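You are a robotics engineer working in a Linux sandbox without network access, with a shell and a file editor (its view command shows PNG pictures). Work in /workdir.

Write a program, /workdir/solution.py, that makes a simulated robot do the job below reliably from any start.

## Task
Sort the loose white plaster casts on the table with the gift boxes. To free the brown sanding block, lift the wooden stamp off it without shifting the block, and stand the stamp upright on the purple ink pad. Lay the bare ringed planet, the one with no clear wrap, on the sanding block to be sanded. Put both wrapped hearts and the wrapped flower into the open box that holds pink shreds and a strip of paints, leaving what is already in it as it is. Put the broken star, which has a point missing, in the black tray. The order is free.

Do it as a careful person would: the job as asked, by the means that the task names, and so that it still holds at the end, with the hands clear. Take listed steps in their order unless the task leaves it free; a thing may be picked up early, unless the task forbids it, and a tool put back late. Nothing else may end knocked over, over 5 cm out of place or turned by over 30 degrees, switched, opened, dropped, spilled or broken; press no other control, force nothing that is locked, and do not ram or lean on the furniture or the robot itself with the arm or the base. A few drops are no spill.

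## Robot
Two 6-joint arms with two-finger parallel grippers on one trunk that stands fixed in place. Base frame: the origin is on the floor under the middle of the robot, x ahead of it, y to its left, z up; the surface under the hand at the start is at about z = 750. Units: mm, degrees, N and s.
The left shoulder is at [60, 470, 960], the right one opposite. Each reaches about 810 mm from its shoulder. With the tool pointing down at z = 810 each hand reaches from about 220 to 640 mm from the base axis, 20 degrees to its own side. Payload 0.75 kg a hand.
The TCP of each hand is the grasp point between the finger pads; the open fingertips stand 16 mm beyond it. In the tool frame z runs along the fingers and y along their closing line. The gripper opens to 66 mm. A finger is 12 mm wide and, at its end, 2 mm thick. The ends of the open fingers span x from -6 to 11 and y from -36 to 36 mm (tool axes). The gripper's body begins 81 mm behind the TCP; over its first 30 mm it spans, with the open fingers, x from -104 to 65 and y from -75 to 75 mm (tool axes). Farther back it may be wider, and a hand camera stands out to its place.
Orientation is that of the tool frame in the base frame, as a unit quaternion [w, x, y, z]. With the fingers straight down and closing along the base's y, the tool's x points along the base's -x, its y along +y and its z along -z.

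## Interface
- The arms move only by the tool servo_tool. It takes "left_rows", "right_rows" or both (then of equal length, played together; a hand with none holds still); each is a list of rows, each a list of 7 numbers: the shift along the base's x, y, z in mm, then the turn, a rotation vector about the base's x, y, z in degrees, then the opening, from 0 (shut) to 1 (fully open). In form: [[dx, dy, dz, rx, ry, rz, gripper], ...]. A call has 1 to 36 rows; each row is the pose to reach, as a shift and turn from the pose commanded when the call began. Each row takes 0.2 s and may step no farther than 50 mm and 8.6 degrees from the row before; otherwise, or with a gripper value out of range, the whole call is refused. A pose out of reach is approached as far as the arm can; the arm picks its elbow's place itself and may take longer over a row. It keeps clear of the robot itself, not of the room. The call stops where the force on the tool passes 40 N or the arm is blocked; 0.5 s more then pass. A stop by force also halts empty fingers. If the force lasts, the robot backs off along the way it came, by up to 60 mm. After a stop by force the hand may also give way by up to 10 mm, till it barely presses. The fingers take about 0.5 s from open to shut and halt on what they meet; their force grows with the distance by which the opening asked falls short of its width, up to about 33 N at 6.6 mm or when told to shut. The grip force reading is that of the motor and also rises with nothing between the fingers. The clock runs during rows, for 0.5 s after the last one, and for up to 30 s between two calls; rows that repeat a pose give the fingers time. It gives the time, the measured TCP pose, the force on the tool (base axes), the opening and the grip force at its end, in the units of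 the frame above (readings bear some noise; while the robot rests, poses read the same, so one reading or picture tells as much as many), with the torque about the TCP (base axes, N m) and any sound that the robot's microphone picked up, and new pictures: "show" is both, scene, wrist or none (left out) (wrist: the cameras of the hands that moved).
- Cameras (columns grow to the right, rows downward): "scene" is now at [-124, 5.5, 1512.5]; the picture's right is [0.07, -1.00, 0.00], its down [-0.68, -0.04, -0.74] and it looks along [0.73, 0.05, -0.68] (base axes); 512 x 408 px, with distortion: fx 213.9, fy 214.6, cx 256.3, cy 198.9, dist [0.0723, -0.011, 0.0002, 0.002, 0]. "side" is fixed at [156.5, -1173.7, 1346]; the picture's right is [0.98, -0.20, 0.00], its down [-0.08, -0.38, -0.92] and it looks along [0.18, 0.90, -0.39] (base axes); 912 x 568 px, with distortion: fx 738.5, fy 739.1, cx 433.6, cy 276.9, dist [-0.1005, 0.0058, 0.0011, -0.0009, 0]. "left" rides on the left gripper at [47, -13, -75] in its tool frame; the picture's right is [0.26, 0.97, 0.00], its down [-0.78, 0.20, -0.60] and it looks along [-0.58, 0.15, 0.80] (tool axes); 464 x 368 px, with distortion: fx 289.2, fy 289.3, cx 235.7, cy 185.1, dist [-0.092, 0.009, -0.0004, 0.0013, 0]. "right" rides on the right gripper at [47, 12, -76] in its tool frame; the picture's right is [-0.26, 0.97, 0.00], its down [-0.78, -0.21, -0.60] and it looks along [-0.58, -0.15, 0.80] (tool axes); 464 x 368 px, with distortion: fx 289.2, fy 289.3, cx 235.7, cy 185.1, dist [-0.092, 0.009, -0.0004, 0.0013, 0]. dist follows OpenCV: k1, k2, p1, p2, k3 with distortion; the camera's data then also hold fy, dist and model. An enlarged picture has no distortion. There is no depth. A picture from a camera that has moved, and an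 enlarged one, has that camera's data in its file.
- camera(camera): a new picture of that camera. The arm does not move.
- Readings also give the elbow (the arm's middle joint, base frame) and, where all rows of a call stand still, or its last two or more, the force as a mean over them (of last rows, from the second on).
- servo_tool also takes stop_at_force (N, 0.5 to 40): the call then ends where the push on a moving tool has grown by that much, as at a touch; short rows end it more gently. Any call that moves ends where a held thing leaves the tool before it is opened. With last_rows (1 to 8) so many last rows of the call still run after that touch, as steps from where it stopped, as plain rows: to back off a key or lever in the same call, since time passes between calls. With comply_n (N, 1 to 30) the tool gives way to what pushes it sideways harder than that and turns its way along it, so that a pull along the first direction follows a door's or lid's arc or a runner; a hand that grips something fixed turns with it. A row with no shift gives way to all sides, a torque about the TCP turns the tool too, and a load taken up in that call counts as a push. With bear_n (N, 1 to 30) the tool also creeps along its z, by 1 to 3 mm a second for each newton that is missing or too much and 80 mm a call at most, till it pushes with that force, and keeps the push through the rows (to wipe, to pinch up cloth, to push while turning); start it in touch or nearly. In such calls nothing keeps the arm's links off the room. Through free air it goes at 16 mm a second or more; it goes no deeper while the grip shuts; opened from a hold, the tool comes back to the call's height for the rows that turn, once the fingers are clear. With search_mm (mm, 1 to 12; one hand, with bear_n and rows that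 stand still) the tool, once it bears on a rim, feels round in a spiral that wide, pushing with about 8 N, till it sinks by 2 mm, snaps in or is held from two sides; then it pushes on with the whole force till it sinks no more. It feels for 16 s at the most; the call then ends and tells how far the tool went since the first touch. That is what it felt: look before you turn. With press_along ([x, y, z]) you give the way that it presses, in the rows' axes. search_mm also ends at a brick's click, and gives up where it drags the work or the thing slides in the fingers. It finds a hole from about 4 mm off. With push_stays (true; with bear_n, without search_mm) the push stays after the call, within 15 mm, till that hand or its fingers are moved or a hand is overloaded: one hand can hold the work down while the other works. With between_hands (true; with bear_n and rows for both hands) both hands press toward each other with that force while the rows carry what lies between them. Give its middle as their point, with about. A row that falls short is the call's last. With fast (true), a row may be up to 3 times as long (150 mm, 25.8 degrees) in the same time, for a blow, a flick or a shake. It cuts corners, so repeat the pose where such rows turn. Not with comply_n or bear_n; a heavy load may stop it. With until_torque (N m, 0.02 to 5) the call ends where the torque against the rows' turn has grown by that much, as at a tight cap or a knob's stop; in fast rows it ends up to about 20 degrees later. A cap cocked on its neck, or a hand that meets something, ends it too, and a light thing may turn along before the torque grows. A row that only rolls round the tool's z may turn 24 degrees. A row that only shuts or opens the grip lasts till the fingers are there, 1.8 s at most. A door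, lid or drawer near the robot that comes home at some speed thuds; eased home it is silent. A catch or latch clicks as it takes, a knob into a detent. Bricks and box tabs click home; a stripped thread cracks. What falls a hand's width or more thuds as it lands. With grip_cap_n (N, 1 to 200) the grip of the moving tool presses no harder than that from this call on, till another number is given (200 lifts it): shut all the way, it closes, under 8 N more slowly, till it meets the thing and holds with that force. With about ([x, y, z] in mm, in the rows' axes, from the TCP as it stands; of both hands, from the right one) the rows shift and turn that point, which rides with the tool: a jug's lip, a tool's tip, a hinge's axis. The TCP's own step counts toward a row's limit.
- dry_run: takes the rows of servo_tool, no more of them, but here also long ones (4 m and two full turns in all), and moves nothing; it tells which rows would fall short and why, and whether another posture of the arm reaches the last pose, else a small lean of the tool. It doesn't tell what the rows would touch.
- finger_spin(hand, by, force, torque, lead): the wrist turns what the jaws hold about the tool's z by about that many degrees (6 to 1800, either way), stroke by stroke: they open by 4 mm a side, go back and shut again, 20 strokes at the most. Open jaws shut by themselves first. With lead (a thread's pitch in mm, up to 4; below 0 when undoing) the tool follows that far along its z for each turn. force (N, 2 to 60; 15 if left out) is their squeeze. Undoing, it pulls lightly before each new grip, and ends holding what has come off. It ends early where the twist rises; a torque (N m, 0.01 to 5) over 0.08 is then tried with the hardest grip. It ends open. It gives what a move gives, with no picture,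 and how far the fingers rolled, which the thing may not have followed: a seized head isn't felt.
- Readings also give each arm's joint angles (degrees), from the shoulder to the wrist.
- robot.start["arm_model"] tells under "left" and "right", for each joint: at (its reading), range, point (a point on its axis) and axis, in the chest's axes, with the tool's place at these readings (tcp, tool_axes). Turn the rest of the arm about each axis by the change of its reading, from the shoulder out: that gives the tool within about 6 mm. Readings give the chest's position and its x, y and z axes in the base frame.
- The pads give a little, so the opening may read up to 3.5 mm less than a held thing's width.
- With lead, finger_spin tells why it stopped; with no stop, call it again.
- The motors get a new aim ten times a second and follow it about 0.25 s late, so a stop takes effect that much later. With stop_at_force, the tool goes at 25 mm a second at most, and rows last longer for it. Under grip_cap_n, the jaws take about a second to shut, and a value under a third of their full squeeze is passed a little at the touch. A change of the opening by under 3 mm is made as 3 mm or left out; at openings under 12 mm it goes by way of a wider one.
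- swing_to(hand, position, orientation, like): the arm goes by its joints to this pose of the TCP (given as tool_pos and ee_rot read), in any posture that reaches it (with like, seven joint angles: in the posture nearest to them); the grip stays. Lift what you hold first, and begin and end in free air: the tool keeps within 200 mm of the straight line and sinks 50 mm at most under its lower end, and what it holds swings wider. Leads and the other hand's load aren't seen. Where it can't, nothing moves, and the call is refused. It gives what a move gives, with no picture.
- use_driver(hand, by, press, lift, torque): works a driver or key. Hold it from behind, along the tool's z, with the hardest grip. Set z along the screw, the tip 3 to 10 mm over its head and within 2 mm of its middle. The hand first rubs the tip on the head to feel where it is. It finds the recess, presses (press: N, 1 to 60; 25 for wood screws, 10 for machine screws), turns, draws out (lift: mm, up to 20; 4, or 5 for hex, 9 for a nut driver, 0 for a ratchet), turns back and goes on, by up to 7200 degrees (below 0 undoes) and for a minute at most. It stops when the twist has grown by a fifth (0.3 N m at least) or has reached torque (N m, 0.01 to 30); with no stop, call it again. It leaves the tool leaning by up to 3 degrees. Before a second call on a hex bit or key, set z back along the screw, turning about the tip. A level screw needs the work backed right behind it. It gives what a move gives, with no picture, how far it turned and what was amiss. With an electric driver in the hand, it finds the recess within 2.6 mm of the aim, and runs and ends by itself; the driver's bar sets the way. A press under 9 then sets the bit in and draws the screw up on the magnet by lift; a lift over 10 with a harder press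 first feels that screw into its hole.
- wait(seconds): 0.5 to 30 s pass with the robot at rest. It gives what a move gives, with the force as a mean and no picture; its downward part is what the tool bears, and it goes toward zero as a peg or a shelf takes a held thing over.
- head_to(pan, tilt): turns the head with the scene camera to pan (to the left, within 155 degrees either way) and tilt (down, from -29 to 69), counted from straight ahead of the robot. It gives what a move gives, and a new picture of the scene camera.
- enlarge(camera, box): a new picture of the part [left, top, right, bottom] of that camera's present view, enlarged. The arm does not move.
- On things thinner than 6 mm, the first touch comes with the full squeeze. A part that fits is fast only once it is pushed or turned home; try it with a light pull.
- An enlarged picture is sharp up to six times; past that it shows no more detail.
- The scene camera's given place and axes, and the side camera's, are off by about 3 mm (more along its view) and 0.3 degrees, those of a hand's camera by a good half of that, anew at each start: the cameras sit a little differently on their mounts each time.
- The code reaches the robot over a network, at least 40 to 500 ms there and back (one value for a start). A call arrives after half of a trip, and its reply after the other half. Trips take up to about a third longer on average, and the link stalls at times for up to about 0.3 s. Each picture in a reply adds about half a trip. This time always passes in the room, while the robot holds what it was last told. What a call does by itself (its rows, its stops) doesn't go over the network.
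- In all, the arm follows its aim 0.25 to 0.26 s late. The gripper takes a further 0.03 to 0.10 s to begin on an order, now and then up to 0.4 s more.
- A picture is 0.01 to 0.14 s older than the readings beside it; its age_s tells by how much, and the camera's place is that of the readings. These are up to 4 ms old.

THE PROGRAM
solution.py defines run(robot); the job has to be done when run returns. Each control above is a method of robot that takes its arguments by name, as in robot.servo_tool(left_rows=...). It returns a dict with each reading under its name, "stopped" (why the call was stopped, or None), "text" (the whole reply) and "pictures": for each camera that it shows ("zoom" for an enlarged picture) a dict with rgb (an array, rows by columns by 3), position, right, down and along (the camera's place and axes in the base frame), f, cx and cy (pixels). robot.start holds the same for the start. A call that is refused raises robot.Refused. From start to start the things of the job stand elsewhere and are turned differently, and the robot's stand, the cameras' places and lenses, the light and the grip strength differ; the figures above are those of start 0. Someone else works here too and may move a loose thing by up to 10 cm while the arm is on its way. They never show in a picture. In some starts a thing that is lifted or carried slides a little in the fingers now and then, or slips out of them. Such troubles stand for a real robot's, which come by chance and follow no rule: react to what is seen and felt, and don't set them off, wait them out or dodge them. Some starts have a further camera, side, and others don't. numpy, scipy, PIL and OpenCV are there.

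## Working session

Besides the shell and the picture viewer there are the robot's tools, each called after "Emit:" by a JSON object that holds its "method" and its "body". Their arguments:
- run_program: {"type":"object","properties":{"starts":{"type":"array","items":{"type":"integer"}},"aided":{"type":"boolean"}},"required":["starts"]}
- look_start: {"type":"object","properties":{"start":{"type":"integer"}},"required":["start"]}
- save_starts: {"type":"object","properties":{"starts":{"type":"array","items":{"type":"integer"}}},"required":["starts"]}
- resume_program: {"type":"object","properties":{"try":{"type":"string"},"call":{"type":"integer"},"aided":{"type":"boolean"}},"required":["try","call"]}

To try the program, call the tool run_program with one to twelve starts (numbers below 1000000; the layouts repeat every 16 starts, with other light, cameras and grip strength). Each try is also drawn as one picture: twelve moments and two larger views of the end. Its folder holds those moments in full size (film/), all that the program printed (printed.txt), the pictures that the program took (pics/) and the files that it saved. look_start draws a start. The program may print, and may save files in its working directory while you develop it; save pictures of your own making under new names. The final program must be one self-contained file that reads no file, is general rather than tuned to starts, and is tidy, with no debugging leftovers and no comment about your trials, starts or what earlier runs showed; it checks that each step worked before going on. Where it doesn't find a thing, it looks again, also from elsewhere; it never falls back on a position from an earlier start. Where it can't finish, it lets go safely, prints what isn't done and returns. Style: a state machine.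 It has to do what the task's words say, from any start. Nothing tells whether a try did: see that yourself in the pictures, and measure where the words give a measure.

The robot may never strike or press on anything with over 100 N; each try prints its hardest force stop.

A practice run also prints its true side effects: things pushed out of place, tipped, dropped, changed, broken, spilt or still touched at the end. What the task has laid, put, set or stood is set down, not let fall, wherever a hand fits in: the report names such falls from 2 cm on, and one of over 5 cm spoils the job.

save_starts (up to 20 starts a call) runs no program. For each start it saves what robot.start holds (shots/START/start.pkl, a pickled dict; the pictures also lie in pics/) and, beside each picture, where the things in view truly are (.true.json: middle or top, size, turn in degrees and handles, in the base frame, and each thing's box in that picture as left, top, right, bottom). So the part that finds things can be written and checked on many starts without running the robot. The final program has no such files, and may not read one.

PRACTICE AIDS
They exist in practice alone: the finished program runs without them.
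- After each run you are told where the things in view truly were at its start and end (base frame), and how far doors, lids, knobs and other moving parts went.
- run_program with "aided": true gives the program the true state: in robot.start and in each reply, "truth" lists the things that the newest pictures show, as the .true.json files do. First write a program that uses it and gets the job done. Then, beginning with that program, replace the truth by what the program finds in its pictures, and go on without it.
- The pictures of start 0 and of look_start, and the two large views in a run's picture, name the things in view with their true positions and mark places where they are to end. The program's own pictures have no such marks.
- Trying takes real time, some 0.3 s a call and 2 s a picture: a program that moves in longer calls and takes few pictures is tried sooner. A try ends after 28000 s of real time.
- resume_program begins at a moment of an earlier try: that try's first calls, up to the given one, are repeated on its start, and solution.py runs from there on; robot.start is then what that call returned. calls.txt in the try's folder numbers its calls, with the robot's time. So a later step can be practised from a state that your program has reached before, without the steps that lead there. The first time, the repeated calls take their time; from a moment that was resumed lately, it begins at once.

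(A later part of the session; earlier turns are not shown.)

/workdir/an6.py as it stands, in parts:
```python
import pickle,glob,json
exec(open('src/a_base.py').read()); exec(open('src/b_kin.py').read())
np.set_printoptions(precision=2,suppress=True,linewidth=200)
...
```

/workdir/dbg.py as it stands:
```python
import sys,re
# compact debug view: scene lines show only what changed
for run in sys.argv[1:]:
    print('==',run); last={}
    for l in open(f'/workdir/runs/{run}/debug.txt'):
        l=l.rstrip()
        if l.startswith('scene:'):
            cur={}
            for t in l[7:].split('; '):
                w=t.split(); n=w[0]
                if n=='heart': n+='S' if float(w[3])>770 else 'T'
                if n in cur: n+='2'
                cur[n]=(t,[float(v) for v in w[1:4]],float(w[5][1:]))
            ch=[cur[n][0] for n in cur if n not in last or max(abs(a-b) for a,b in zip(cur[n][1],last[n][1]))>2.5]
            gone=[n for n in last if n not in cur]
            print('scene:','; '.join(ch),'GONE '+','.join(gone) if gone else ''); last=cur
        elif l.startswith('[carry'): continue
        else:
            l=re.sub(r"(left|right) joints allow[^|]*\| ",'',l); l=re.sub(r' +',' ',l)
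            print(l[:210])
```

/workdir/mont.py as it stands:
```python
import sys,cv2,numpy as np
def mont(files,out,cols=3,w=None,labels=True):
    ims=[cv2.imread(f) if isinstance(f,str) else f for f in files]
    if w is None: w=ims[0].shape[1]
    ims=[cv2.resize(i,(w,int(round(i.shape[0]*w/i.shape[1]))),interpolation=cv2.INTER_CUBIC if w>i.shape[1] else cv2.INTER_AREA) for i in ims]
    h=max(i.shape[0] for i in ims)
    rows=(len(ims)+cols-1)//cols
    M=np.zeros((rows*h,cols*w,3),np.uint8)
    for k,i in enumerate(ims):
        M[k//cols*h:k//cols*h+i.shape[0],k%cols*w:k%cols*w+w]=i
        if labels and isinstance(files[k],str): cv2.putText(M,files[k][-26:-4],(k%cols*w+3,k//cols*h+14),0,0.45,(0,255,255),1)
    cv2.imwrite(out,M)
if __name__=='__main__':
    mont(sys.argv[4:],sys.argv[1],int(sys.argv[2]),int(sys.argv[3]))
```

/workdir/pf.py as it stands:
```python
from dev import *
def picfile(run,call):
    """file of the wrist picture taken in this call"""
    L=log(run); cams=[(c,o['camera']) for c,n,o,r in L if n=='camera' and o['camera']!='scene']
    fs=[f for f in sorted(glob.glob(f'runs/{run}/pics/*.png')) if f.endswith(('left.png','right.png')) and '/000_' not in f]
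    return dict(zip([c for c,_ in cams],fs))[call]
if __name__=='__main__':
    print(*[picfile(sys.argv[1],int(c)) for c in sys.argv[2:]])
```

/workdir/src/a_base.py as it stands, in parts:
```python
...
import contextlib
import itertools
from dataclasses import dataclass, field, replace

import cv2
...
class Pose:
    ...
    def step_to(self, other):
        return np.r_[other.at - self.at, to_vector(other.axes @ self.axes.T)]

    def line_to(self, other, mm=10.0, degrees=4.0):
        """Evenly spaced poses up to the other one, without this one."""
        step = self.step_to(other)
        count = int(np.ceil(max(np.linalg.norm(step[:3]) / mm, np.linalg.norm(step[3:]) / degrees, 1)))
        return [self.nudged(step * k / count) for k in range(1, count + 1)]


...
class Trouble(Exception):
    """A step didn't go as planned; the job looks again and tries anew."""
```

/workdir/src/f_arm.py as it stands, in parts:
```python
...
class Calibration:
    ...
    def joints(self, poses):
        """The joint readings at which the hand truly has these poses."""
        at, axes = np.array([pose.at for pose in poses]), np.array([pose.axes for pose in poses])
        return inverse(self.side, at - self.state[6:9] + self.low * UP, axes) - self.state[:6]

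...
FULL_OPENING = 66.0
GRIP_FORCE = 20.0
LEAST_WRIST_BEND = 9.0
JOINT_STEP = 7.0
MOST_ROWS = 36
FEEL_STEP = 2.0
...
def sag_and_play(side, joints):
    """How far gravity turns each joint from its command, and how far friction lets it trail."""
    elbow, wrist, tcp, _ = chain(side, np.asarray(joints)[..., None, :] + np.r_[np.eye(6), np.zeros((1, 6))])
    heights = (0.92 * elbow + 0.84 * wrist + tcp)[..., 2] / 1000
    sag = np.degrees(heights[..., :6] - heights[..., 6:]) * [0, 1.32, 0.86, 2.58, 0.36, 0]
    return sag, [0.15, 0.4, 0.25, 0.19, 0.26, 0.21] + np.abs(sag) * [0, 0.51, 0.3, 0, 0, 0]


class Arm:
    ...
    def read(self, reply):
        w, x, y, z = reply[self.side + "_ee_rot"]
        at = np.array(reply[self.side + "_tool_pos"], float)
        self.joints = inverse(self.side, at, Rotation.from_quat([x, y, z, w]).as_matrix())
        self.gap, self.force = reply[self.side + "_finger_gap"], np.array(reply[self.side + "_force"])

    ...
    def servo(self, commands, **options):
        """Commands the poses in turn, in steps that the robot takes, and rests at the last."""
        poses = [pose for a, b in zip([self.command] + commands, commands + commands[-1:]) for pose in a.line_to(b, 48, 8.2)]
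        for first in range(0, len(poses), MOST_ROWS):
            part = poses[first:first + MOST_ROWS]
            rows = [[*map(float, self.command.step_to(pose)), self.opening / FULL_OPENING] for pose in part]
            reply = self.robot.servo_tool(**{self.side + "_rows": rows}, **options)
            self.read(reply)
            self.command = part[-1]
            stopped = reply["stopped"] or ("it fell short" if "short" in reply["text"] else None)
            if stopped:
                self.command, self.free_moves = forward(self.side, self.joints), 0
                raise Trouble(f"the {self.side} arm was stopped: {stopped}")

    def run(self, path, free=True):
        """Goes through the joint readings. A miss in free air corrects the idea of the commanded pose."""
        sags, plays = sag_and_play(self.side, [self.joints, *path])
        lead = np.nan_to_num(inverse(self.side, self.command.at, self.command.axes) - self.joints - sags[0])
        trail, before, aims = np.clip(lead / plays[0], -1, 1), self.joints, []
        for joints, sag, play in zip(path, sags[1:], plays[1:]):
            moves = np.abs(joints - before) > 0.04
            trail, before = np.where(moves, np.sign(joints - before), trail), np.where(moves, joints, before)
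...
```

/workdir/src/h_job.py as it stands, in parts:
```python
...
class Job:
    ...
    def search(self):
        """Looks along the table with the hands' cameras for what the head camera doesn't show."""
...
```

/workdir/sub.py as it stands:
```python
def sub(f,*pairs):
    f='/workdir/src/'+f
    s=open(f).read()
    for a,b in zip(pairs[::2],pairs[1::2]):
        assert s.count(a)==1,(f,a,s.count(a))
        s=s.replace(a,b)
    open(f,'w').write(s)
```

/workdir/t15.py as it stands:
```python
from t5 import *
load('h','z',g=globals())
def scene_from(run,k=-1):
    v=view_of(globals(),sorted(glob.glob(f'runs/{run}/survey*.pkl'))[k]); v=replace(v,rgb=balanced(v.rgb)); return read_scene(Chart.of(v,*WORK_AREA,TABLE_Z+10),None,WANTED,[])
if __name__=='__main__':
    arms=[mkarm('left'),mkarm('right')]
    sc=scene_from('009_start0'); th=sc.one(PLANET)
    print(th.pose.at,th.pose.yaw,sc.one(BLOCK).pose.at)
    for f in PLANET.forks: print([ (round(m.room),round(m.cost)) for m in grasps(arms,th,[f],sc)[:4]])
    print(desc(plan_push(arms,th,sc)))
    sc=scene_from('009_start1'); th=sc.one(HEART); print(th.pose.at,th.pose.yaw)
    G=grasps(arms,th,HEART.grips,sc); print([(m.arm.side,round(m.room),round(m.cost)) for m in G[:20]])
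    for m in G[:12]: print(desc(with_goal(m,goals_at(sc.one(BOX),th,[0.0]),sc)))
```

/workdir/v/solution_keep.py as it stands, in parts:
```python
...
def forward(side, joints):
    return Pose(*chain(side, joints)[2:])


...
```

```bash
cd /workdir && cat src/e_find.py; cat t19.py
```

```text
# --------------------------------------------------------------------------
# Finding things by colour and outline
# --------------------------------------------------------------------------

SURE = 0.5


def ramp(values, zero, one):
    return np.clip((values - zero) / (one - zero), 0, 1)


def disc_mean(image, radius):
    return cv2.filter2D(image, -1, np.float32(disc(radius) / disc(radius).sum()))


def colour_shares(chart):
    """How far each pixel has each colour, from 0 to 1."""
    red, green, blue = np.moveaxis(np.log(blur(chart.rgb, 0.6) + 2), -1, 0)
    warm, yellow = red - green, green - blue
    rough = ramp(np.abs(green - cv2.medianBlur(green, 5)), 0, 0.05)
    smooth = ramp(blur(rough, 1.6), 0.5, 0.3)
    shares = {
        "plaster": ramp(blue, 3.85, 4.95) * ramp(red - blue, 0.55, 0.3),
        "tan": ramp(warm, 0.06, 0.13) * ramp(yellow, 0.17, 0.27) * ramp(blur(green, 1.2), 4.2, 4.55),
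        "smooth tan": ramp(warm, 0.06, 0.15) * ramp(yellow - warm, -0.04, 0.04) * ramp(green, 3.5, 3.9) * smooth,
        "bright tan": ramp(warm, 0.06, 0.15) * ramp(yellow, 0.17, 0.27) * ramp(green, 4.2, 4.5) * smooth,
        "purple": ramp(-yellow, 0.15, 0.33) * ramp(warm, 0.03, 0.14) * ramp(green, 4.7, 4.4),
        "green": ramp(-warm, 0.15, 0.35) * ramp(yellow, 0.05, 0.2),
        "black": ramp(red - blue, 0.42, 0.14) * ramp(green, 4.6, 4.1),
        "pink": ramp(warm, 0.55, 0.7) * ramp(-yellow, 0.4, 0.55),
        "orange": ramp(warm, 0.45, 0.6) * ramp(yellow, 0.7, 0.9) * ramp(red, 4.6, 4.9),
        "grass": ramp(-warm, 0.8, 1.0) * ramp(yellow, 0.2, 0.35),
        "yellow": ramp(warm, 0.3, 0.2) * ramp(yellow, 0.8, 1.1) * ramp(green, 4.6, 4.9),
        "blue": ramp(-yellow, 0.45, 0.6) * ramp(-warm, 0.6, 0.9),
        "rough": rough,
        "glare": ramp(np.minimum(np.minimum(red, green), blue), 4.3, 4.9),
    }
    return {name: (share * chart.seen).astype(np.float32) for name, share in shares.items()}


def silhouette(chart, outlines, shape, offset=0.0, scale=1):
    mask = np.zeros(shape, np.uint8)
    for points in outlines:
        pixels = np.clip((chart.pixels(points) - offset) * scale, -3e4, 3e4)
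        cv2.fillPoly(mask, [np.round(pixels * 16).astype(np.int32)], 1, shift=4)
    return mask


def best_of(things, least=SURE):
    return max((thing for thing in things if thing.score >= least), key=lambda thing: thing.score, default=None)


class Finder:
    """Looks for things in one chart."""

    def __init__(self, chart, least_shown=0.7):
        self.chart = chart
        self.least_shown = least_shown      # an outline of which a smaller share is in view scores less
        self.shares = colour_shares(chart)
        self.clear = chart.seen.astype(np.float32)
        self.free = self.clear.copy()

    def mask(self, solids):
        outlines = [outline for solid in solids for outline in solid.outlines()]
        return cv2.dilate(silhouette(self.chart, outlines, self.clear.shape), disc(1)) > 0

    def skip(self, solids):
        """From now on, looks for nothing on these bodies."""
        self.free[self.mask(solids)] = 0

    def hide(self, things):
        """Takes these things, and no others, to hide the edges of what is looked for."""
        self.clear = np.float32(self.chart.seen & ~self.mask(solid for thing in things for solid in thing.solids()))

    def spots(self, colour, radius, least, count):
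        """The pixels round which a disc is filled best by the colour."""
        share = self.shares[colour] * self.free
        if colour == "plaster":
            share = cv2.morphologyEx(share, cv2.MORPH_OPEN, disc(4))
        fill = disc_mean(share, int(radius))
        fill += 0.2 * blur(fill, radius / 2)
        found = []
        while len(found) < count and fill.max() > least:
            found.append(cv2.minMaxLoc(fill)[3])
            cv2.circle(fill, found[-1], int(2.2 * radius), 0, -1)
        return np.array(found, float).reshape(-1, 2)

    def edge(self, thing):
        """Pixels along the thing's silhouette and the outward directions there."""
        outlines = thing.outlines()
        pixels = self.chart.pixels(np.concatenate(outlines))
        corner = pixels.min(axis=0) - 3
        mask = silhouette(self.chart, outlines, (np.ptp(pixels, axis=0)[::-1] * 2 + 14).astype(int), corner, 2)
        loops = [loop[:, 0] / 2 + corner for loop in cv2.findContours(mask, cv2.RETR_EXTERNAL, cv2.CHAIN_APPROX_NONE)[0]]
        line = np.concatenate(loops)
        along = unit(np.concatenate([np.roll(loop, -4, axis=0) - np.roll(loop, 4, axis=0) for loop in loops]))
        keep = np.linspace(0, len(line), 90, endpoint=False).astype(int)
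        return line[keep], along[keep, ::-1] * [-1, 1]

    def match(self, thing, reach, step):
        """The thing shifted to where its silhouette meets the most contrast."""
        line, outward = self.edge(thing)
        steps = np.arange(-reach, reach + 1e-6, step)
        shifts = np.stack(np.meshgrid(steps, steps), axis=-1).reshape(-1, 1, 2)
        share, depth = self.shares[thing.kind.colour], 1.0 + step / 2
        inside, outside = line - depth * outward + shifts, line + depth * outward + shifts
        known = sample(self.clear, outside)
        contrast = np.tanh(2.5 * (sample(share, inside) - sample(share, outside)))
        scores = (contrast * known).sum(axis=1) / np.maximum(known.sum(axis=1), self.least_shown * len(line))
        best = np.argmax(scores - 0.002 * np.linalg.norm(shifts[:, 0], axis=1))
        middle = thing.pose.at + UP * thing.kind.slices[len(thing.kind.slices) // 2][0, 2]
        moved = self.chart.points(self.chart.pixels(middle) + shifts[best, 0], middle[2]) - middle
        return Thing(thing.kind, thing.pose.shifted(moved), float(scores[best]))

    def fit(self, thing, reach, swing):
        """The best match within a reach (mm) and a swing (degrees) of the thing."""
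        for step, turn in ((2.0, 8.0), (1.0, 3.0), (0.5, 1.0)):
            turns = np.arange(-np.floor(swing / turn), np.floor(swing / turn) + 1) * turn
            thing = max((self.match(replace(thing, pose=thing.pose.nudged([0, 0, 0, 0, 0, by])), reach, step)
                         for by in turns), key=lambda found: found.score)
            reach, swing = 1.5 * step, 0.75 * turn
        return thing

    def fit_at(self, kind, pixel, z, rise, reach):
        """The best match of a kind standing at height z, of which a spot that much higher was seen."""
        x, y, _ = self.chart.points(pixel, z + rise)
        return self.fit(Thing(kind, Pose.level(x, y, z, 0.0)), reach, kind.period / 2)

    def unless_lace(self, cast):
        """The cast, scoring less if its inside has the fine pattern of lace."""
        inside = cv2.erode(silhouette(self.chart, cast.outlines(), self.clear.shape), disc(3))
        return replace(cast, score=cast.score - 0.15 * ramp(cv2.mean(self.shares["rough"], inside)[0], 0.36, 0.5))

    def pot_radius(self):
        return round(10.5 * (self.chart.eye[2] - self.chart.corner[2]) / (self.chart.eye[2] - TABLE_Z - PAINT_TOP))

    def pots(self):
        """The spots that look like paint pots: their places along the strip, and where they are seen."""
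        return [(along, self.chart.points(pixel, TABLE_Z + PAINT_TOP)[:2])
                for colour, along in PAINT_POTS.items() for pixel in self.spots(colour, self.pot_radius(), 0.55, 3)]

    def refit_box(self, box):
        """The box shifted to where its paint pots put it; it scores nothing if those that should show don't."""
        expected = {along: box.pose.to_base([PAINT_ROW, along, PAINT_TOP]) for along in PAINT_POTS.values()}
        shifts = [at - expected[along][:2] for along, at in self.pots()]
        shifts = [shift for shift in shifts if np.linalg.norm(shift) < 20]
        if shifts:
            return Thing(BOX, box.pose.shifted([*np.median(shifts, axis=0), 0]))
        shown = sample(cv2.erode(self.clear, disc(14)), self.chart.pixels(list(expected.values())))
        return replace(box, score=float(shown.sum() < 1.5))

    def whiteness(self, box):
        """How much of each slot of the box is filled by plain white plaster."""
        plain = self.shares["plaster"] * ramp(blur(self.shares["rough"], 1.6), 0.55, 0.35)
        pixels = self.chart.pixels(box.pose.to_base([[-10, slot, BOX_FILL + 15] for slot in BOX_SLOTS]))
        return dict(zip(BOX_SLOTS, sample(disc_mean(plain, 22), pixels)))

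    def box(self):
        """The open box, told by the row of paint pots in it, some of whose lids may glare."""
        fills = {along: disc_mean(np.maximum(self.shares[colour], 0.8 * self.shares["glare"]), self.pot_radius())
                 for colour, along in PAINT_POTS.items()}
        yaws, boxes = np.arange(-45, 45, 0.25), []
        for first, at in self.pots():
            rows = {along: [*at, TABLE_Z + PAINT_TOP] + turn_about(2, yaws)[..., 1] * (along - first) for along in fills}
            scores = np.mean([sample(fills[along], self.chart.pixels(rows[along])) for along in fills], axis=0)
            pose = Pose.level(*at, TABLE_Z, yaws[scores.argmax()]) @ Pose.level(-PAINT_ROW, -first, 0, 0)
            boxes.append(Thing(BOX, pose, float(scores.max())))
        return best_of(boxes, 0.45)


@dataclass
class Scene:
    """What one survey showed."""
    stacks: list
    things: list
    whiteness: dict

    def all(self, kind):
        return [thing for thing in self.things if thing.kind is kind]

    def one(self, kind):
        return next(iter(self.all(kind)), None)

    def replaced(self, thing, new):
        return replace(self, things=[new if other is thing else other for other in self.things])

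    def support(self, point):
        """The thing that a cast or the stamp at this point stands on; None for the table."""
        return next((thing for thing in self.things
                     if thing.kind in (BLOCK, PAD, SPONGE, TRAY) and thing.covers(point)), None)

    def is_soft(self, point):
        return any(sponge.covers(point) for sponge in self.all(SPONGE))

    def floor(self, point):
        support = self.support(point)
        return TABLE_Z + (0.0 if support is None else TRAY_FLOOR if support.kind is TRAY else support.kind.height)

    def screens(self, z):
        """The things that may hide the edges of one that stands at height z."""
        return [thing for thing in self.things if thing.kind is BOX or thing.kind in (BLOCK, SPONGE) and z == TABLE_Z]

    def solids(self, without=None):
        solids = self.stacks + [solid for thing in self.things if thing is not without for solid in thing.solids()]
        return solids + [solid for box in self.all(BOX) for solid in lid_of(box.pose)]


def standing_at(finder, scene, kinds, pixel, rise, reach):
    """Matches of the kinds on each support on which they could show at that pixel."""
    for z in {scene.floor(finder.chart.points(pixel, TABLE_Z + height + rise)) for height in (0, 15, 31)}:
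        finder.hide(scene.screens(z))
        matches = (finder.fit_at(kind, pixel, z, rise, reach) for kind in kinds)
        yield from (thing for thing in matches if scene.floor(thing.pose.at) == z)


def read_scene(chart, earlier, wanted, phantoms):
    """The things in a chart, no more of a kind than wanted, or None without the box."""
    finder = Finder(chart)
    box, known = finder.box(), earlier and earlier.one(BOX)
    if known and (box is None or np.linalg.norm(box.pose.at - known.pose.at) < 3):
        box = known
    if box is None:
        return None
    scene = Scene(earlier.stacks if earlier else stacks_behind(box.pose), [box], finder.whiteness(box))
    finder.skip(box.solids() + [before_table(box.pose)] + [solid for thing in phantoms for solid in thing.solids()])
    knobs = finder.spots("bright tan", STAMP.core, 0.5, 8)
    finder.skip(scene.stacks + lid_of(box.pose)[:1])
    for kind in (BLOCK, PAD, SPONGE, TRAY):
        fits = [finder.fit_at(kind, pixel, TABLE_Z, kind.height, 20) for pixel in finder.spots(kind.colour, kind.core, 0.3, 4)]
        stayed = [finder.match(thing, 1.5, 0.5) for thing in (earlier.all(kind) if earlier else [])]
        scene.things += filter(None, [best_of(fits + [replace(thing, score=thing.score + 0.08) for thing in stayed], 0.4)])
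    scene.things += filter(None, [best_of((stamp for pixel in knobs
                                           for stamp in standing_at(finder, scene, [STAMP], pixel, 68, 12)), 0.4)])
    casts = [best_of(map(finder.unless_lace, standing_at(finder, scene, CASTS, pixel, 10, 12)))
             for pixel in finder.spots("plaster", 20, 0.65, 22)]
    for cast in sorted(filter(None, casts), key=lambda cast: -cast.score):
        apart = all(np.linalg.norm(cast.pose.at - other.pose.at) > 35 for other in scene.things if other.kind in CASTS)
        if apart and is_on_table(cast.pose.at, box.pose) and len(scene.all(cast.kind)) < wanted[cast.kind]:
            scene.things.append(cast)
    return scene
# offline: whole job planned on truth scenes with noise
from t15 import *
rng=np.random.default_rng(int(os.environ.get('SEED',0)))
def noisy(t):
    if t.kind in (BOX,): return t
    return replace(t,pose=t.pose.nudged(np.r_[rng.normal(0,1.2,2),0,0,0,rng.normal(0,2.5)]))
for s in map(int,sys.argv[1:]):
    sc=scene_of(s); sc.things=[noisy(t) for t in sc.things]
    r=R(); r.start={}
    for side,y in (('left',520),('right',-520)): r.start.update({side+'_ee_rot':[0,0,1,0],side+'_tool_pos':[290,y,1080],side+'_finger_gap':66,side+'_force':[0,0,0]})
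    job=Job(r); job.scene=sc; job.searches=9; o=[]; t0=time.time(); debug_move=lambda j:None
    while job.choose()==job.approach:
        m=job.move; o.append('%s%s %s'%('' if m.target else 'PRE ',m.thing.kind.name[-5:],desc(m)))
        if not m.target: job.prepared.append(m.thing.kind)
        if m.goal.slot is not None: job.boxed[m.goal.slot]=m.thing.kind; job.scene.things.remove(m.thing)
        else: job.scene=job.scene.replaced(m.thing,replace(m.thing,pose=m.goal.pose))
    print(s,'%.0fs'%(time.time()-t0),'LEFT',[t.kind.name for t,_ in job.errands()],'\n   '+'\n   '.join(x for x in o if os.environ.get('ALL') or 'PRE' in x or float(x.split('cost')[1])>28),flush=True)
```

```bash
cd /workdir && for r in 009_start2 009_start3 010_start6 016_start8 016_start11 017_start12 017_start15 018_start102 018_start105; do python3 dbg.py $r | grep -v " cal " > /tmp/o.txt; echo == $r; head -2 /tmp/o.txt | tail -1 | cut -c1-400;  grep -m1 "^scene" runs/$r/debug.txt | tr ';' '\n' | grep -E "heart|flower|star|planet" | tr '\n' ';'; echo; grep -A2 TROUBLE /tmp/o.txt | grep -E "TROUBLE|scene" | head -4 | cut -c1-200; done; cat t15.py | head -60
```

```text
== 009_start2
scene: box 329 179 750 y1 s1.00; block 359 -168 750 y-90 s0.88; pad 355 -75 750 y0 s0.85; sponge 360 11 750 y90 s0.79; tray 494 -325 750 y86 s0.67; stamp 358 -167 781 y-92 s0.56; star 332 -336 750 y-177 s0.81; flower 351 487 750 y26 s0.75; heart 323 343 750 y-166 s0.74; heart 362 11 782 y-86 s0.66; planet 361 -249 750 y-4 s0.65 
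 star 332 -336 750 y-177 s0.81; flower 351 487 750 y26 s0.75; heart 323 343 750 y-166 s0.74; heart 362 11 782 y-86 s0.66; planet 361 -249 750 y-4 s0.65;
TROUBLE the right arm was stopped: stopped in row 5 (right hand): the held thing left the tool; the commanded pose is now the measured one call 54
scene: heart 363 6 782 y-86 s0.65 
TROUBLE the stamp isn't where it was call 85
scene:  
== 009_start3
scene: box 379 36 750 y0 s1.00; block 413 -311 750 y-90 s0.78; pad 409 -220 750 y0 s0.82; sponge 412 -133 750 y-90 s0.78; tray 552 -465 750 y-15 s0.58; stamp 410 -312 781 y-90 s0.53; star 397 -490 750 y22 s0.88; heart 395 225 750 y-160 s0.76; flower 400 338 750 y-18 s0.75; planet 415 -394 750 y-1 s0.71; heart 416 -133 782 y-86 s0.64 
 star 397 -490 750 y22 s0.88; heart 395 225 750 y-160 s0.76; flower 400 338 750 y-18 s0.75; planet 415 -394 750 y-1 s0.71; heart 416 -133 782 y-86 s0.64;
TROUBLE the heart isn't where it was call 67
scene: tray 552 -465 750 y-15 s0.59 
TROUBLE the fingers missed the heart call 80
scene:  
== 010_start6
scene: box 281 174 750 y1 s1.00; block 310 -173 750 y90 s0.86; pad 307 -81 750 y0 s0.85; sponge 311 5 750 y90 s0.80; tray 462 -334 750 y90 s0.95; stamp 310 -173 781 y-85 s0.61; star 286 -353 750 y143 s0.84; flower 299 541 750 y27 s0.82; planet 311 -254 750 y-3 s0.67; heart 314 6 782 y-85 s0.66; heart 268 335 750 y88 s0.63 
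 star 286 -353 750 y143 s0.84; flower 299 541 750 y27 s0.82; planet 311 -254 750 y-3 s0.67; heart 314 6 782 y-85 s0.66; heart 268 335 750 y88 s0.63;
TROUBLE the heart isn't where it was call 49
TROUBLE row 1 steps farther than a row can; nothing moved call 50 Traceback (most recent call last):
TROUBLE row 1 steps farther than a row can; nothing moved call 50 Traceback (most recent call last):
TROUBLE row 1 steps farther than a row can; nothing moved call 50 Traceback (most recent call last):
== 016_start8
scene: box 429 132 750 y2 s0.60; block 464 -216 750 y-90 s0.77; pad 459 -123 750 y0 s0.85; sponge 462 -36 750 y-90 s0.74; tray 581 -366 750 y90 s0.76; stamp 462 -214 781 y-91 s0.62; heart 431 345 750 y177 s0.76; star 458 -497 750 y116 s0.73; flower 462 442 750 y26 s0.73; heart 466 -36 782 y-85 s0.69; planet 467 -298 750 y-2 s0.65 
 heart 431 345 750 y177 s0.76; star 458 -497 750 y116 s0.73; flower 462 442 750 y26 s0.73; heart 466 -36 782 y-85 s0.69; planet 467 -298 750 y-2 s0.65;
TROUBLE the heart isn't where it was call 39
scene:  
TROUBLE the broken star isn't where it was call 99
scene: star 450 -548 750 y118 s0.78 
== 016_start11
scene: box 330 125 750 y2 s1.00; block 362 -222 750 y-90 s0.87; pad 358 -129 750 y0 s0.89; sponge 362 -43 750 y-90 s0.79; tray 479 -373 750 y90 s0.84; stamp 361 -221 781 y-90 s0.61; heart 327 307 750 y-56 s0.78; flower 334 409 750 y-22 s0.72; planet 365 -304 750 y-3 s0.69; heart 365 -42 782 y-86 s0.68; star 436 -496 750 y94 s0.65 
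 heart 327 307 750 y-56 s0.78; flower 334 409 750 y-22 s0.72; planet 365 -304 750 y-3 s0.69; heart 365 -42 782 y-86 s0.68; star 436 -496 750 y94 s0.65;
TROUBLE the fingers didn't get down round the planet call 125
scene: block 362 -220 750 y-89 s0.94; planet 366 -299 750 y-3 s0.65 
TROUBLE the fingers didn't get down round the planet call 138
scene: block 363 -215 750 y-89 s0.93; planet 370 -294 750 y-4 s0.60 
== 017_start12
scene: box 278 126 750 y2 s0.88; block 309 -221 750 y90 s0.85; pad 306 -128 750 y0 s0.78; sponge 309 -42 750 y90 s0.79; tray 424 -370 750 y90 s0.94; stamp 308 -218 781 y-92 s0.59; flower 278 381 750 y4 s0.81; star 279 -432 750 y159 s0.78; heart 293 293 750 y-10 s0.72; planet 311 -302 750 y-4 s0.70; heart 313 -42 782 y-84 s0.64 
 flower 278 381 750 y4 s0.81; star 279 -432 750 y159 s0.78; heart 293 293 750 y-10 s0.72; planet 311 -302 750 y-4 s0.70; heart 313 -42 782 y-84 s0.64;
TROUBLE the fingers missed the flower call 173
scene:  
== 017_start15
scene: box 382 179 750 y1 s0.91; block 414 -168 750 y-90 s0.82; pad 409 -75 750 y0 s0.78; sponge 413 11 750 y90 s0.77; tray 528 -318 750 y89 s0.83; stamp 410 -166 781 y86 s0.62; flower 390 441 750 y32 s0.82; star 430 -320 750 y5 s0.78; heart 416 11 782 y-86 s0.69; heart 416 340 750 y-91 s0.69; planet 414 -249 750 y-4 s0.64 
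 flower 390 441 750 y32 s0.82; star 430 -320 750 y5 s0.78; heart 416 11 782 y-86 s0.69; heart 416 340 750 y-91 s0.69; planet 414 -249 750 y-4 s0.64;
TROUBLE the heart isn't where it was call 200
scene: heart 405 406 750 y-90 s0.74 
== 018_start102
scene: box 283 178 750 y2 s0.90; block 316 -169 750 y-90 s0.89; pad 312 -77 750 y0 s0.87; sponge 315 10 750 y-90 s0.80; tray 470 -329 750 y-90 s0.95; stamp 313 -168 781 y86 s0.59; star 292 -348 750 y143 s0.84; flower 299 543 750 y27 s0.83; planet 318 -250 750 y-3 s0.67; heart 318 10 782 y-85 s0.65; heart 269 338 750 y89 s0.65 
 star 292 -348 750 y143 s0.84; flower 299 543 750 y27 s0.83; planet 318 -250 750 y-3 s0.67; heart 318 10 782 y-85 s0.65; heart 269 338 750 y89 s0.65;
TROUBLE the heart isn't where it was call 193
scene:  
== 018_start105
scene: box 432 80 750 y1 s0.81; block 462 -268 750 y89 s0.74; pad 459 -175 750 y0 s0.90; sponge 463 -89 750 y90 s0.75; tray 581 -428 750 y-80 s0.80; stamp 460 -268 781 y90 s0.52; star 429 -507 750 y11 s0.80; flower 456 358 750 y-29 s0.78; heart 460 248 750 y-179 s0.76; heart 467 -89 782 y-87 s0.69; planet 464 -349 750 y-1 s0.66 
 star 429 -507 750 y11 s0.80; flower 456 358 750 y-29 s0.78; heart 460 248 750 y-179 s0.76; heart 467 -89 782 y-87 s0.69; planet 464 -349 750 y-1 s0.66;
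TROUBLE the broken star isn't where it was call 94
scene: star 482 -455 750 y2 s0.78 
from t5 import *
load('h','z',g=globals())
def scene_from(run,k=-1):
    v=view_of(globals(),sorted(glob.glob(f'runs/{run}/survey*.pkl'))[k]); v=replace(v,rgb=balanced(v.rgb)); return read_scene(Chart.of(v,*WORK_AREA,TABLE_Z+10),None,WANTED,[])
if __name__=='__main__':
    arms=[mkarm('left'),mkarm('right')]
    sc=scene_from('009_start0'); th=sc.one(PLANET)
    print(th.pose.at,th.pose.yaw,sc.one(BLOCK).pose.at)
    for f in PLANET.forks: print([ (round(m.room),round(m.cost)) for m in grasps(arms,th,[f],sc)[:4]])
    print(desc(plan_push(arms,th,sc)))
    sc=scene_from('009_start1'); th=sc.one(HEART); print(th.pose.at,th.pose.yaw)
    G=grasps(arms,th,HEART.grips,sc); print([(m.arm.side,round(m.room),round(m.cost)) for m in G[:20]])
    for m in G[:12]: print(desc(with_goal(m,goals_at(sc.one(BOX),th,[0.0]),sc)))
```

```bash
cd /workdir && python3 dbg.py 018_start102 | grep -v " cal " | grep -B6 -A26 TROUBLE | cut -c1-170; python3 dbg.py 017_start12 | grep -v " cal " | grep -B8 -A16 TROUBLE | cut -c1-170; ls runs/018_start102/*look*; grep -n "look" runs/018_start102/debug.txt | cut -c1-120
```

```text
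 eased miss [ 2.2 0.9 3. -0.4 -0.5 0.3] gap 53.8 f -9
scene:  GONE flower
 gains {-63.0: 0.53, 0.0: -0.02}
[choose call 190 t 349]
MOVE PRE heart: left y128 l-12 q5=13 room-0 turn-30 up24 bk0 slot None cost54 to [298.5 427.5 750. ]
 look heart shift [-2. 3.5] turn 6 score 0.32 pics 6 call 193
TROUBLE the heart isn't where it was call 193
[recover call 193 t 363]
scene:  
[choose call 200 t 372]
MOVE PRE heart: left y128 l-12 q5=13 room-0 turn-30 up24 bk0 slot None cost54 to [298.5 427.5 750. ]
 look heart shift [-2. 3.5] turn 4 score 0.32 pics 6 call 203
 feel 12.6/8 10.2/9 9.9/8 8.8/15 touch
 down miss [ 0.9 0.4 -0.2 0.1 -0.2 -0.4] gap 65.7 f 15
 shut miss [ 0.2 -0.1 1.8 -0. -0.3 -1.1] gap 56.4 f 0
 carried miss [-1. -0.5 -0.6 0.1 0.3 0.1] gap 56.4 f 4
 feel 15.8/7 13.8/7 12.4/10 12.2/15 touch
 set miss [0.6 1.3 2.2 0.1 0.2 0.2] gap 56.4 f 15
 eased miss [-2.2 1. 3.9 0.1 1. 0.4] gap 56.4 f -13
scene: heart 293 429 750 y66 s0.74 
[choose call 226 t 419]
MOVE heart: left y-160 l-4 q5=22 room15 turn0 up24 bk24 slot 0.0 cost18 to [268.5 177.3 790. ]
 look heart shift [0.5 2. ] turn -3 score 0.75 pics 7 call 229
 feel 13.1/8 9.7/8 9.2/16 touch
 down miss [ 0.9 -0.6 0.2 0.3 -0.1 -0.2] gap 65.6 f 16
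 shut miss [-1.2 -0.3 0.6 0.2 0.4 -0.2] gap 54.5 f -4
 carried miss [-1. -1.5 -1.4 -0.2 0.2 0.5] gap 54.5 f 1
 look open box shift [3.2 2.3] turn 0 score 1.00 pics 7 call 238
 feel 17.8/6 16.1/6 15.0/10 14.8/13 touch
 set miss [ 3. -2. 4.8 -0.7 -0.3 0.3] gap 54.5 f 13
 eased miss [ 2.5 -1.5 6.2 -0.5 -0.2 0.3] gap 54.5 f -8
scene:  GONE heartT
 gains {0.0: 0.55}
 eased miss [ 0.8 1.8 2. 0.3 0. -0. ] gap 44.2 f -11
scene: planet 305 -219 781 y69 s0.78 
[choose call 162 t 293]
MOVE flower: left y-117 l-12 q5=24 room10 turn-40 up24 bk12 slot 63.0 cost19 to [261.1 185.3 790. ]
 look flower shift [1. 2.] turn 2 score 0.65 pics 4 call 165
 feel 12.0/7 10.8/7 8.2/7 6.1/8 5.6/14 touch
 down miss [ 0.3 0.4 -3.4 -0.1 -0.2 0.4] gap 65.7 f 14
 shut miss [-0.3 1. 0.1 -0.1 -0.1 0.5] gap 62.0 f 17
TROUBLE the fingers missed the flower call 173
[recover call 173 t 323]
scene:  
[choose call 181 t 332]
MOVE flower: left y-116 l-12 q5=24 room9 turn-40 up24 bk12 slot 63.0 cost19 to [261.1 185.3 790. ]
 look flower shift [1. 2.5] turn -2 score 0.66 pics 5 call 184
 feel 11.5/8 9.9/10 9.6/17 touch
 down miss [ 0.5 1.1 0.6 0.1 -0.1 0. ] gap 65.3 f 17
 shut miss [ 0.7 1. -0.2 0.1 -0.3 -0.1] gap 53.1 f 14
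 carried miss [-1.1 -0.8 0. 0.2 0.2 0.2] gap 53.1 f 1
 look open box shift [-4.2 0.9] turn 0 score 1.00 pics 5 call 193
 feel 14.3/6 11.8/7 10.2/7 8.0/6 6.0/5 5.3/10 5.2/13 touch
 set miss [-0. -2.1 -0.8 -0.3 -0.2 -0.4] gap 53.1 f 13
 eased miss [-0. -1.6 0.9 -0.3 -0.2 -0.3] gap 53.1 f -11
scene:  GONE flower
 gains {63.0: 0.39, 0.0: 0.01}
[choose call 211 t 388]
runs/018_start102/d02_look.jpg
runs/018_start102/d03_look.jpg
runs/018_start102/d06_look.jpg
runs/018_start102/d07_look.jpg
runs/018_start102/d10_look.jpg
runs/018_start102/d11_look.jpg
runs/018_start102/d14_look.jpg
runs/018_start102/d17_look.jpg
runs/018_start102/d18_look.jpg
runs/018_start102/d21_look.jpg
runs/018_start102/d22_look.jpg
runs/018_start102/d25_look.jpg
runs/018_start102/d28_look.jpg
runs/018_start102/d31_look.jpg
runs/018_start102/d32_look.jpg
14:  look heart shift [0.5 2. ] turn -7 score 0.74 pics 5 call 39
19:  look open box shift [1.7 5.6] turn 0 score 1.00 pics 5 call 44
27:  look stamp shift [ 2.5 -4. ] turn -5 score 0.55 pics 6 call 64
32:  look ink pad shift [ 4.  -0.5] turn -2 score 0.84 pics 7 call 69
39:  look broken star shift [ 1.  -1.5] turn 1 score 0.85 pics 8 call 91
45:  look black tray shift [1.5 0.5] turn 0 score 0.96 pics 9 call 103
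52:  look planet shift [-1.  -1.5] turn 6 score 0.61 pics 10 call 120
58:  look planet shift [ 3.5 -2.5] turn 1 score 0.93 pics 11 call 136
64:  look sanding block shift [ 0.  -0.5] turn 0 score 0.52 pics 12 call 146
71:  look flower shift [1. 3.] turn 6 score 0.43 pics 6 call 165
77:  look open box shift [0.3 1. ] turn 0 score 1.00 pics 6 call 173
85:  look heart shift [-2.   3.5] turn 6 score 0.32 pics 6 call 193
91:  look heart shift [-2.   3.5] turn 4 score 0.32 pics 6 call 203
103:  look heart shift [0.5 2. ] turn -3 score 0.75 pics 7 call 229
109:  look open box shift [3.2 2.3] turn 0 score 1.00 pics 7 call 238
```

```bash
cd /workdir && python3 mont.py v/a.png 3 500 $(python3 pf.py 018_start102 165 193 229) runs/018_start102/d21_look.jpg runs/018_start102/d25_look.jpg runs/018_start102/d31_look.jpg
```

```text
(no output)
```

View /workdir/v/a.png

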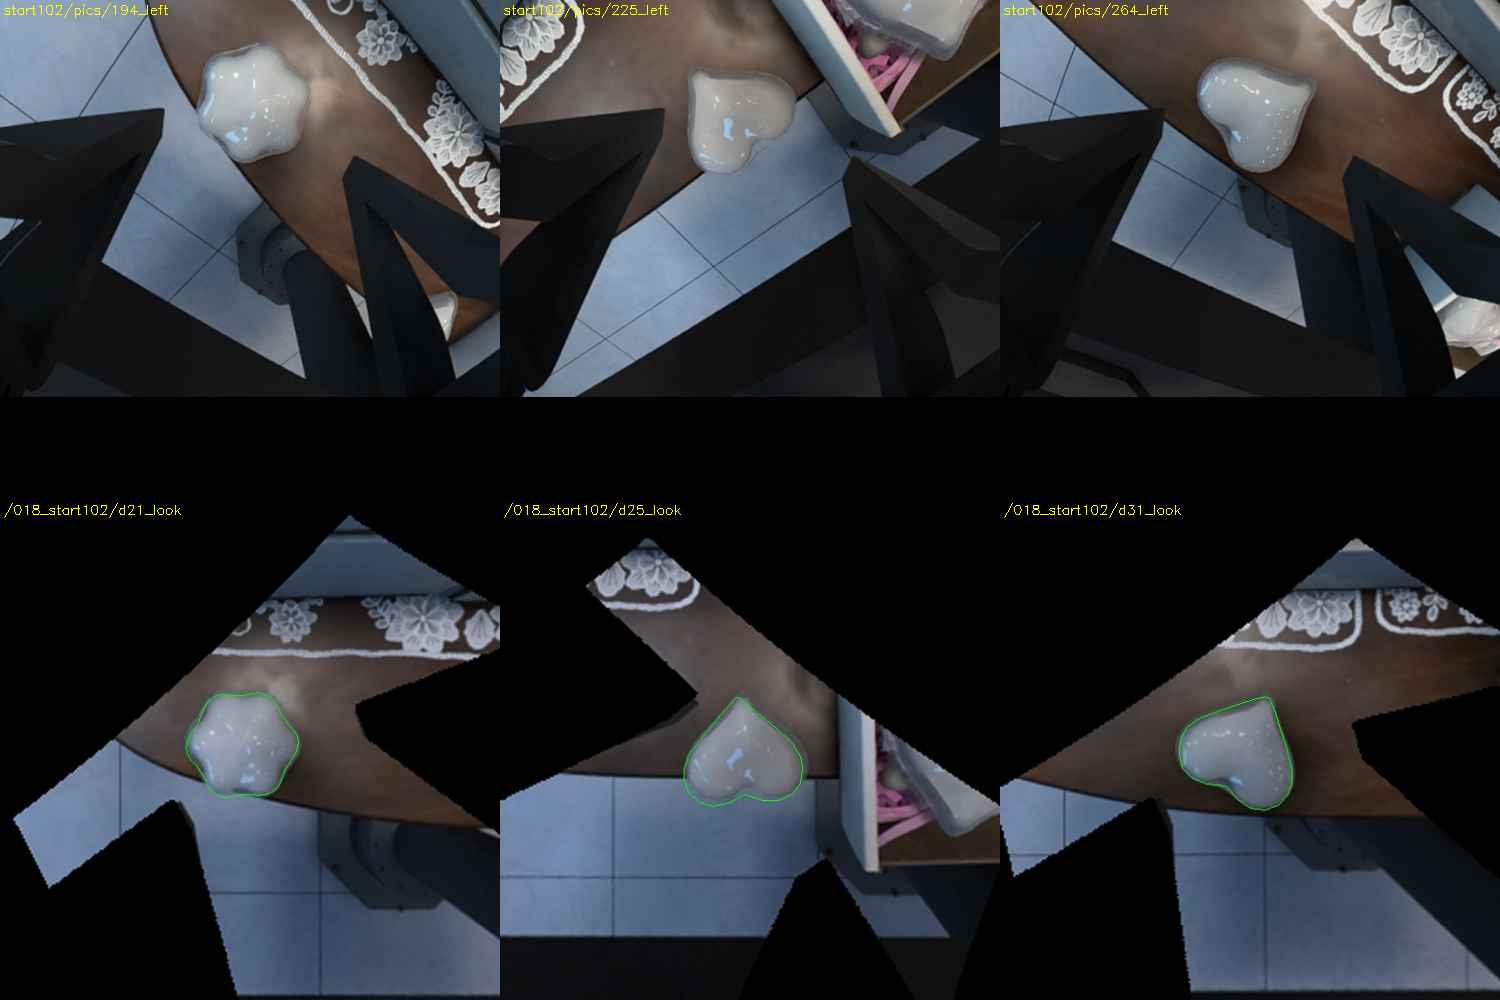

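```bash
cd /workdir && cat sub.py && python3 - <<'E'
from sub import sub
sub('f_arm.py','''        """Commands the poses in turn, in steps that the robot takes, and rests at the last."""
        poses = [pose for a, b in zip([self.command] + commands, commands + commands[-1:]) for pose in a.line_to(b, 48, 8.2)]
        for first in range(0, len(poses), MOST_ROWS):
            part = poses[first:first + MOST_ROWS]
            rows = [[*map(float, self.command.step_to(pose)), self.opening / FULL_OPENING] for pose in part]
            reply = self.robot.servo_tool(**{self.side + "_rows": rows}, **options)
            self.read(reply)
            self.command = part[-1]
            stopped = reply["stopped"] or ("it fell short" if "short" in reply["text"] else None)
            if stopped:
                self.command, self.free_moves = forward(self.side, self.joints), 0
                raise Trouble(f"the {self.side} arm was stopped: {stopped}")
''','''        """Commands the poses in turn, in steps that the robot takes, and rests at the last.

        With the elbow stretched, friction alone can read as a blow, so the arm goes on after such a stop.
        """
        poses, pardons = commands + commands[-1:], 2
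        while poses:
            poses = [pose for a, b in zip([self.command] + poses, poses) for pose in a.line_to(b, 48, 8.2)]
            rows = [[*map(float, self.command.step_to(pose)), self.opening / FULL_OPENING] for pose in poses[:MOST_ROWS]]
            reply = self.robot.servo_tool(**{self.side + "_rows": rows}, **options)
            self.read(reply)
            stopped = reply["stopped"] or ("it fell short" if "short" in reply["text"] else None)
            if not stopped:
                self.command, poses = poses[len(rows) - 1], poses[len(rows):]
                continue
            self.command, self.free_moves = forward(self.side, self.joints + 0.7 * sag_and_play(self.side, self.joints)[0]), 0
            by_force = re.search(r"row (\\d+).*the force", stopped)
            if not (by_force and pardons and self.joints[2] < STRETCHED_ELBOW and abs(self.force[2]) < 15):
                raise Trouble(f"the {self.side} arm was stopped: {stopped}")
            poses, pardons = poses[int(by_force.group(1)) - 1:], pardons - 1
''','''LEAST_WRIST_BEND = 9.0
''','''LEAST_WRIST_BEND = 9.0
STRETCHED_ELBOW = 55.0
''')
sub('a_base.py','import itertools\n','import itertools\nimport re\n')
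E
cat t5.py | head -50
```

```text
def sub(f,*pairs):
    f='/workdir/src/'+f
    s=open(f).read()
    for a,b in zip(pairs[::2],pairs[1::2]):
        assert s.count(a)==1,(f,a,s.count(a))
        s=s.replace(a,b)
    open(f,'w').write(s)
from dev import *
load('a','b','c','d','e','f','g',g=globals())
np.set_printoptions(precision=1,suppress=True,linewidth=200)
class R: pass
def mkarm(side):
    r=R(); r.start={side+'_ee_rot':[0,0,1,0],side+'_tool_pos':[290,520 if side=='left' else -520,1080],side+'_finger_gap':66,side+'_force':[0,0,0]}; return Arm(r,side)
K={'wrapped plaster heart':(HEART,(1,3.5)),'wrapped plaster flower':(FLOWER,(0,0)),'broken plaster star':(STAR,(2.5,4)),'plaster planet':(PLANET,(0,0)),'stamp':(STAMP,(0,0)),'sanding block':(BLOCK,(0,0)),'ink pad':(PAD,(0,0)),'black tray':(TRAY,(0,0)),'sample box':(BOX,(0,0))}
def scene_of(s):
    th=[]
    for n,c,y in truth(s):
        if n in K:
            k,o=K[n]; z=(781 if k is STAMP else 782) if c[2]>780 else 750
            th.append(Thing(k,Pose.level(c[0],c[1],z,y+90*(k is BOX))@Pose.level(*o,0,0)))
    b=[t for t in th if t.kind is BOX][0]; th.append(Thing(SPONGE,Pose.level(*(b.pose.at+[33,-169,0]),90)))
    return Scene(stacks_behind(b.pose),th,{})
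def desc(m):
    if m is None: return 'NONE'
    g=m.grasp; z=g.axes[:,2]; yaw=np.degrees(np.arctan2(-g.axes[0,1],g.axes[1,1])); q=m.arm.joints_for([g])[0]
    lean=np.degrees(np.arcsin(z@[np.cos(np.radians(yaw)),np.sin(np.radians(yaw)),0])); cant=np.degrees(np.arcsin(g.axes[2,1]))
    w='PUSH' if not m.way else 'up%d bk%d'%(m.way[0].at[2]-max(m.goal.pose.at[2],m.thing.pose.at[2]),m.way[0].at[0]-m.way[1].at[0])
    qq=m.arm.joints_for([m.goal.pose@m.hold])[0]; w+=' q4=%d>%d,%d g%s'%(q[3],qq[3],qq[4],m.goal.slot)
    return '%s y%d l%d q5=%d room%.0f t%d %s cost%.0f'%(m.arm.side[0],round(yaw),round(lean),q[4],m.room,round(wrap(m.goal.pose.yaw-m.thing.pose.yaw)),w,m.cost)
if __name__=='__main__':
  for s in map(int,sys.argv[1:]):
    sc=scene_of(s); arms=[mkarm('left'),mkarm('right')]; free=list(BOX_SLOTS); o=[]; t0=time.time()
    H=sorted(sc.all(HEART),key=lambda t:t.pose.at[1])
    for th,tk in [(sc.one(STAR),TRAY),(H[0],BOX),(sc.one(STAMP),PAD),(sc.one(PLANET),BLOCK),(sc.one(FLOWER),BOX),(H[1],BOX)]:
      for k in range(3):
        t1=time.time(); m=plan_errand(arms,th,sc.one(tk),sc,free); r=''
        if m:
            try:
                m.arm.opening=m.grip.opening; r=len(route(m.arm,m.grasp@hover(),sc))
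            except Trouble as e: r='NOROUTE'
            new=Thing(th.kind,m.goal.pose); sc=sc.replaced(th,new); th=new
            if m.goal.slot is not None: free.remove(m.goal.slot)
        if tk is BOX or not m or r=='NOROUTE' or os.environ.get('ALL'): o.append('%s: %s%s r%s %.0fs'%(th.kind.name[-5:],'' if not m or m.target else 'PRE ',desc(m),r,time.time()-t1))
        if not m or m.target: break
    print(s,'%.0fs'%(time.time()-t0),' | '.join(o),flush=True)
```

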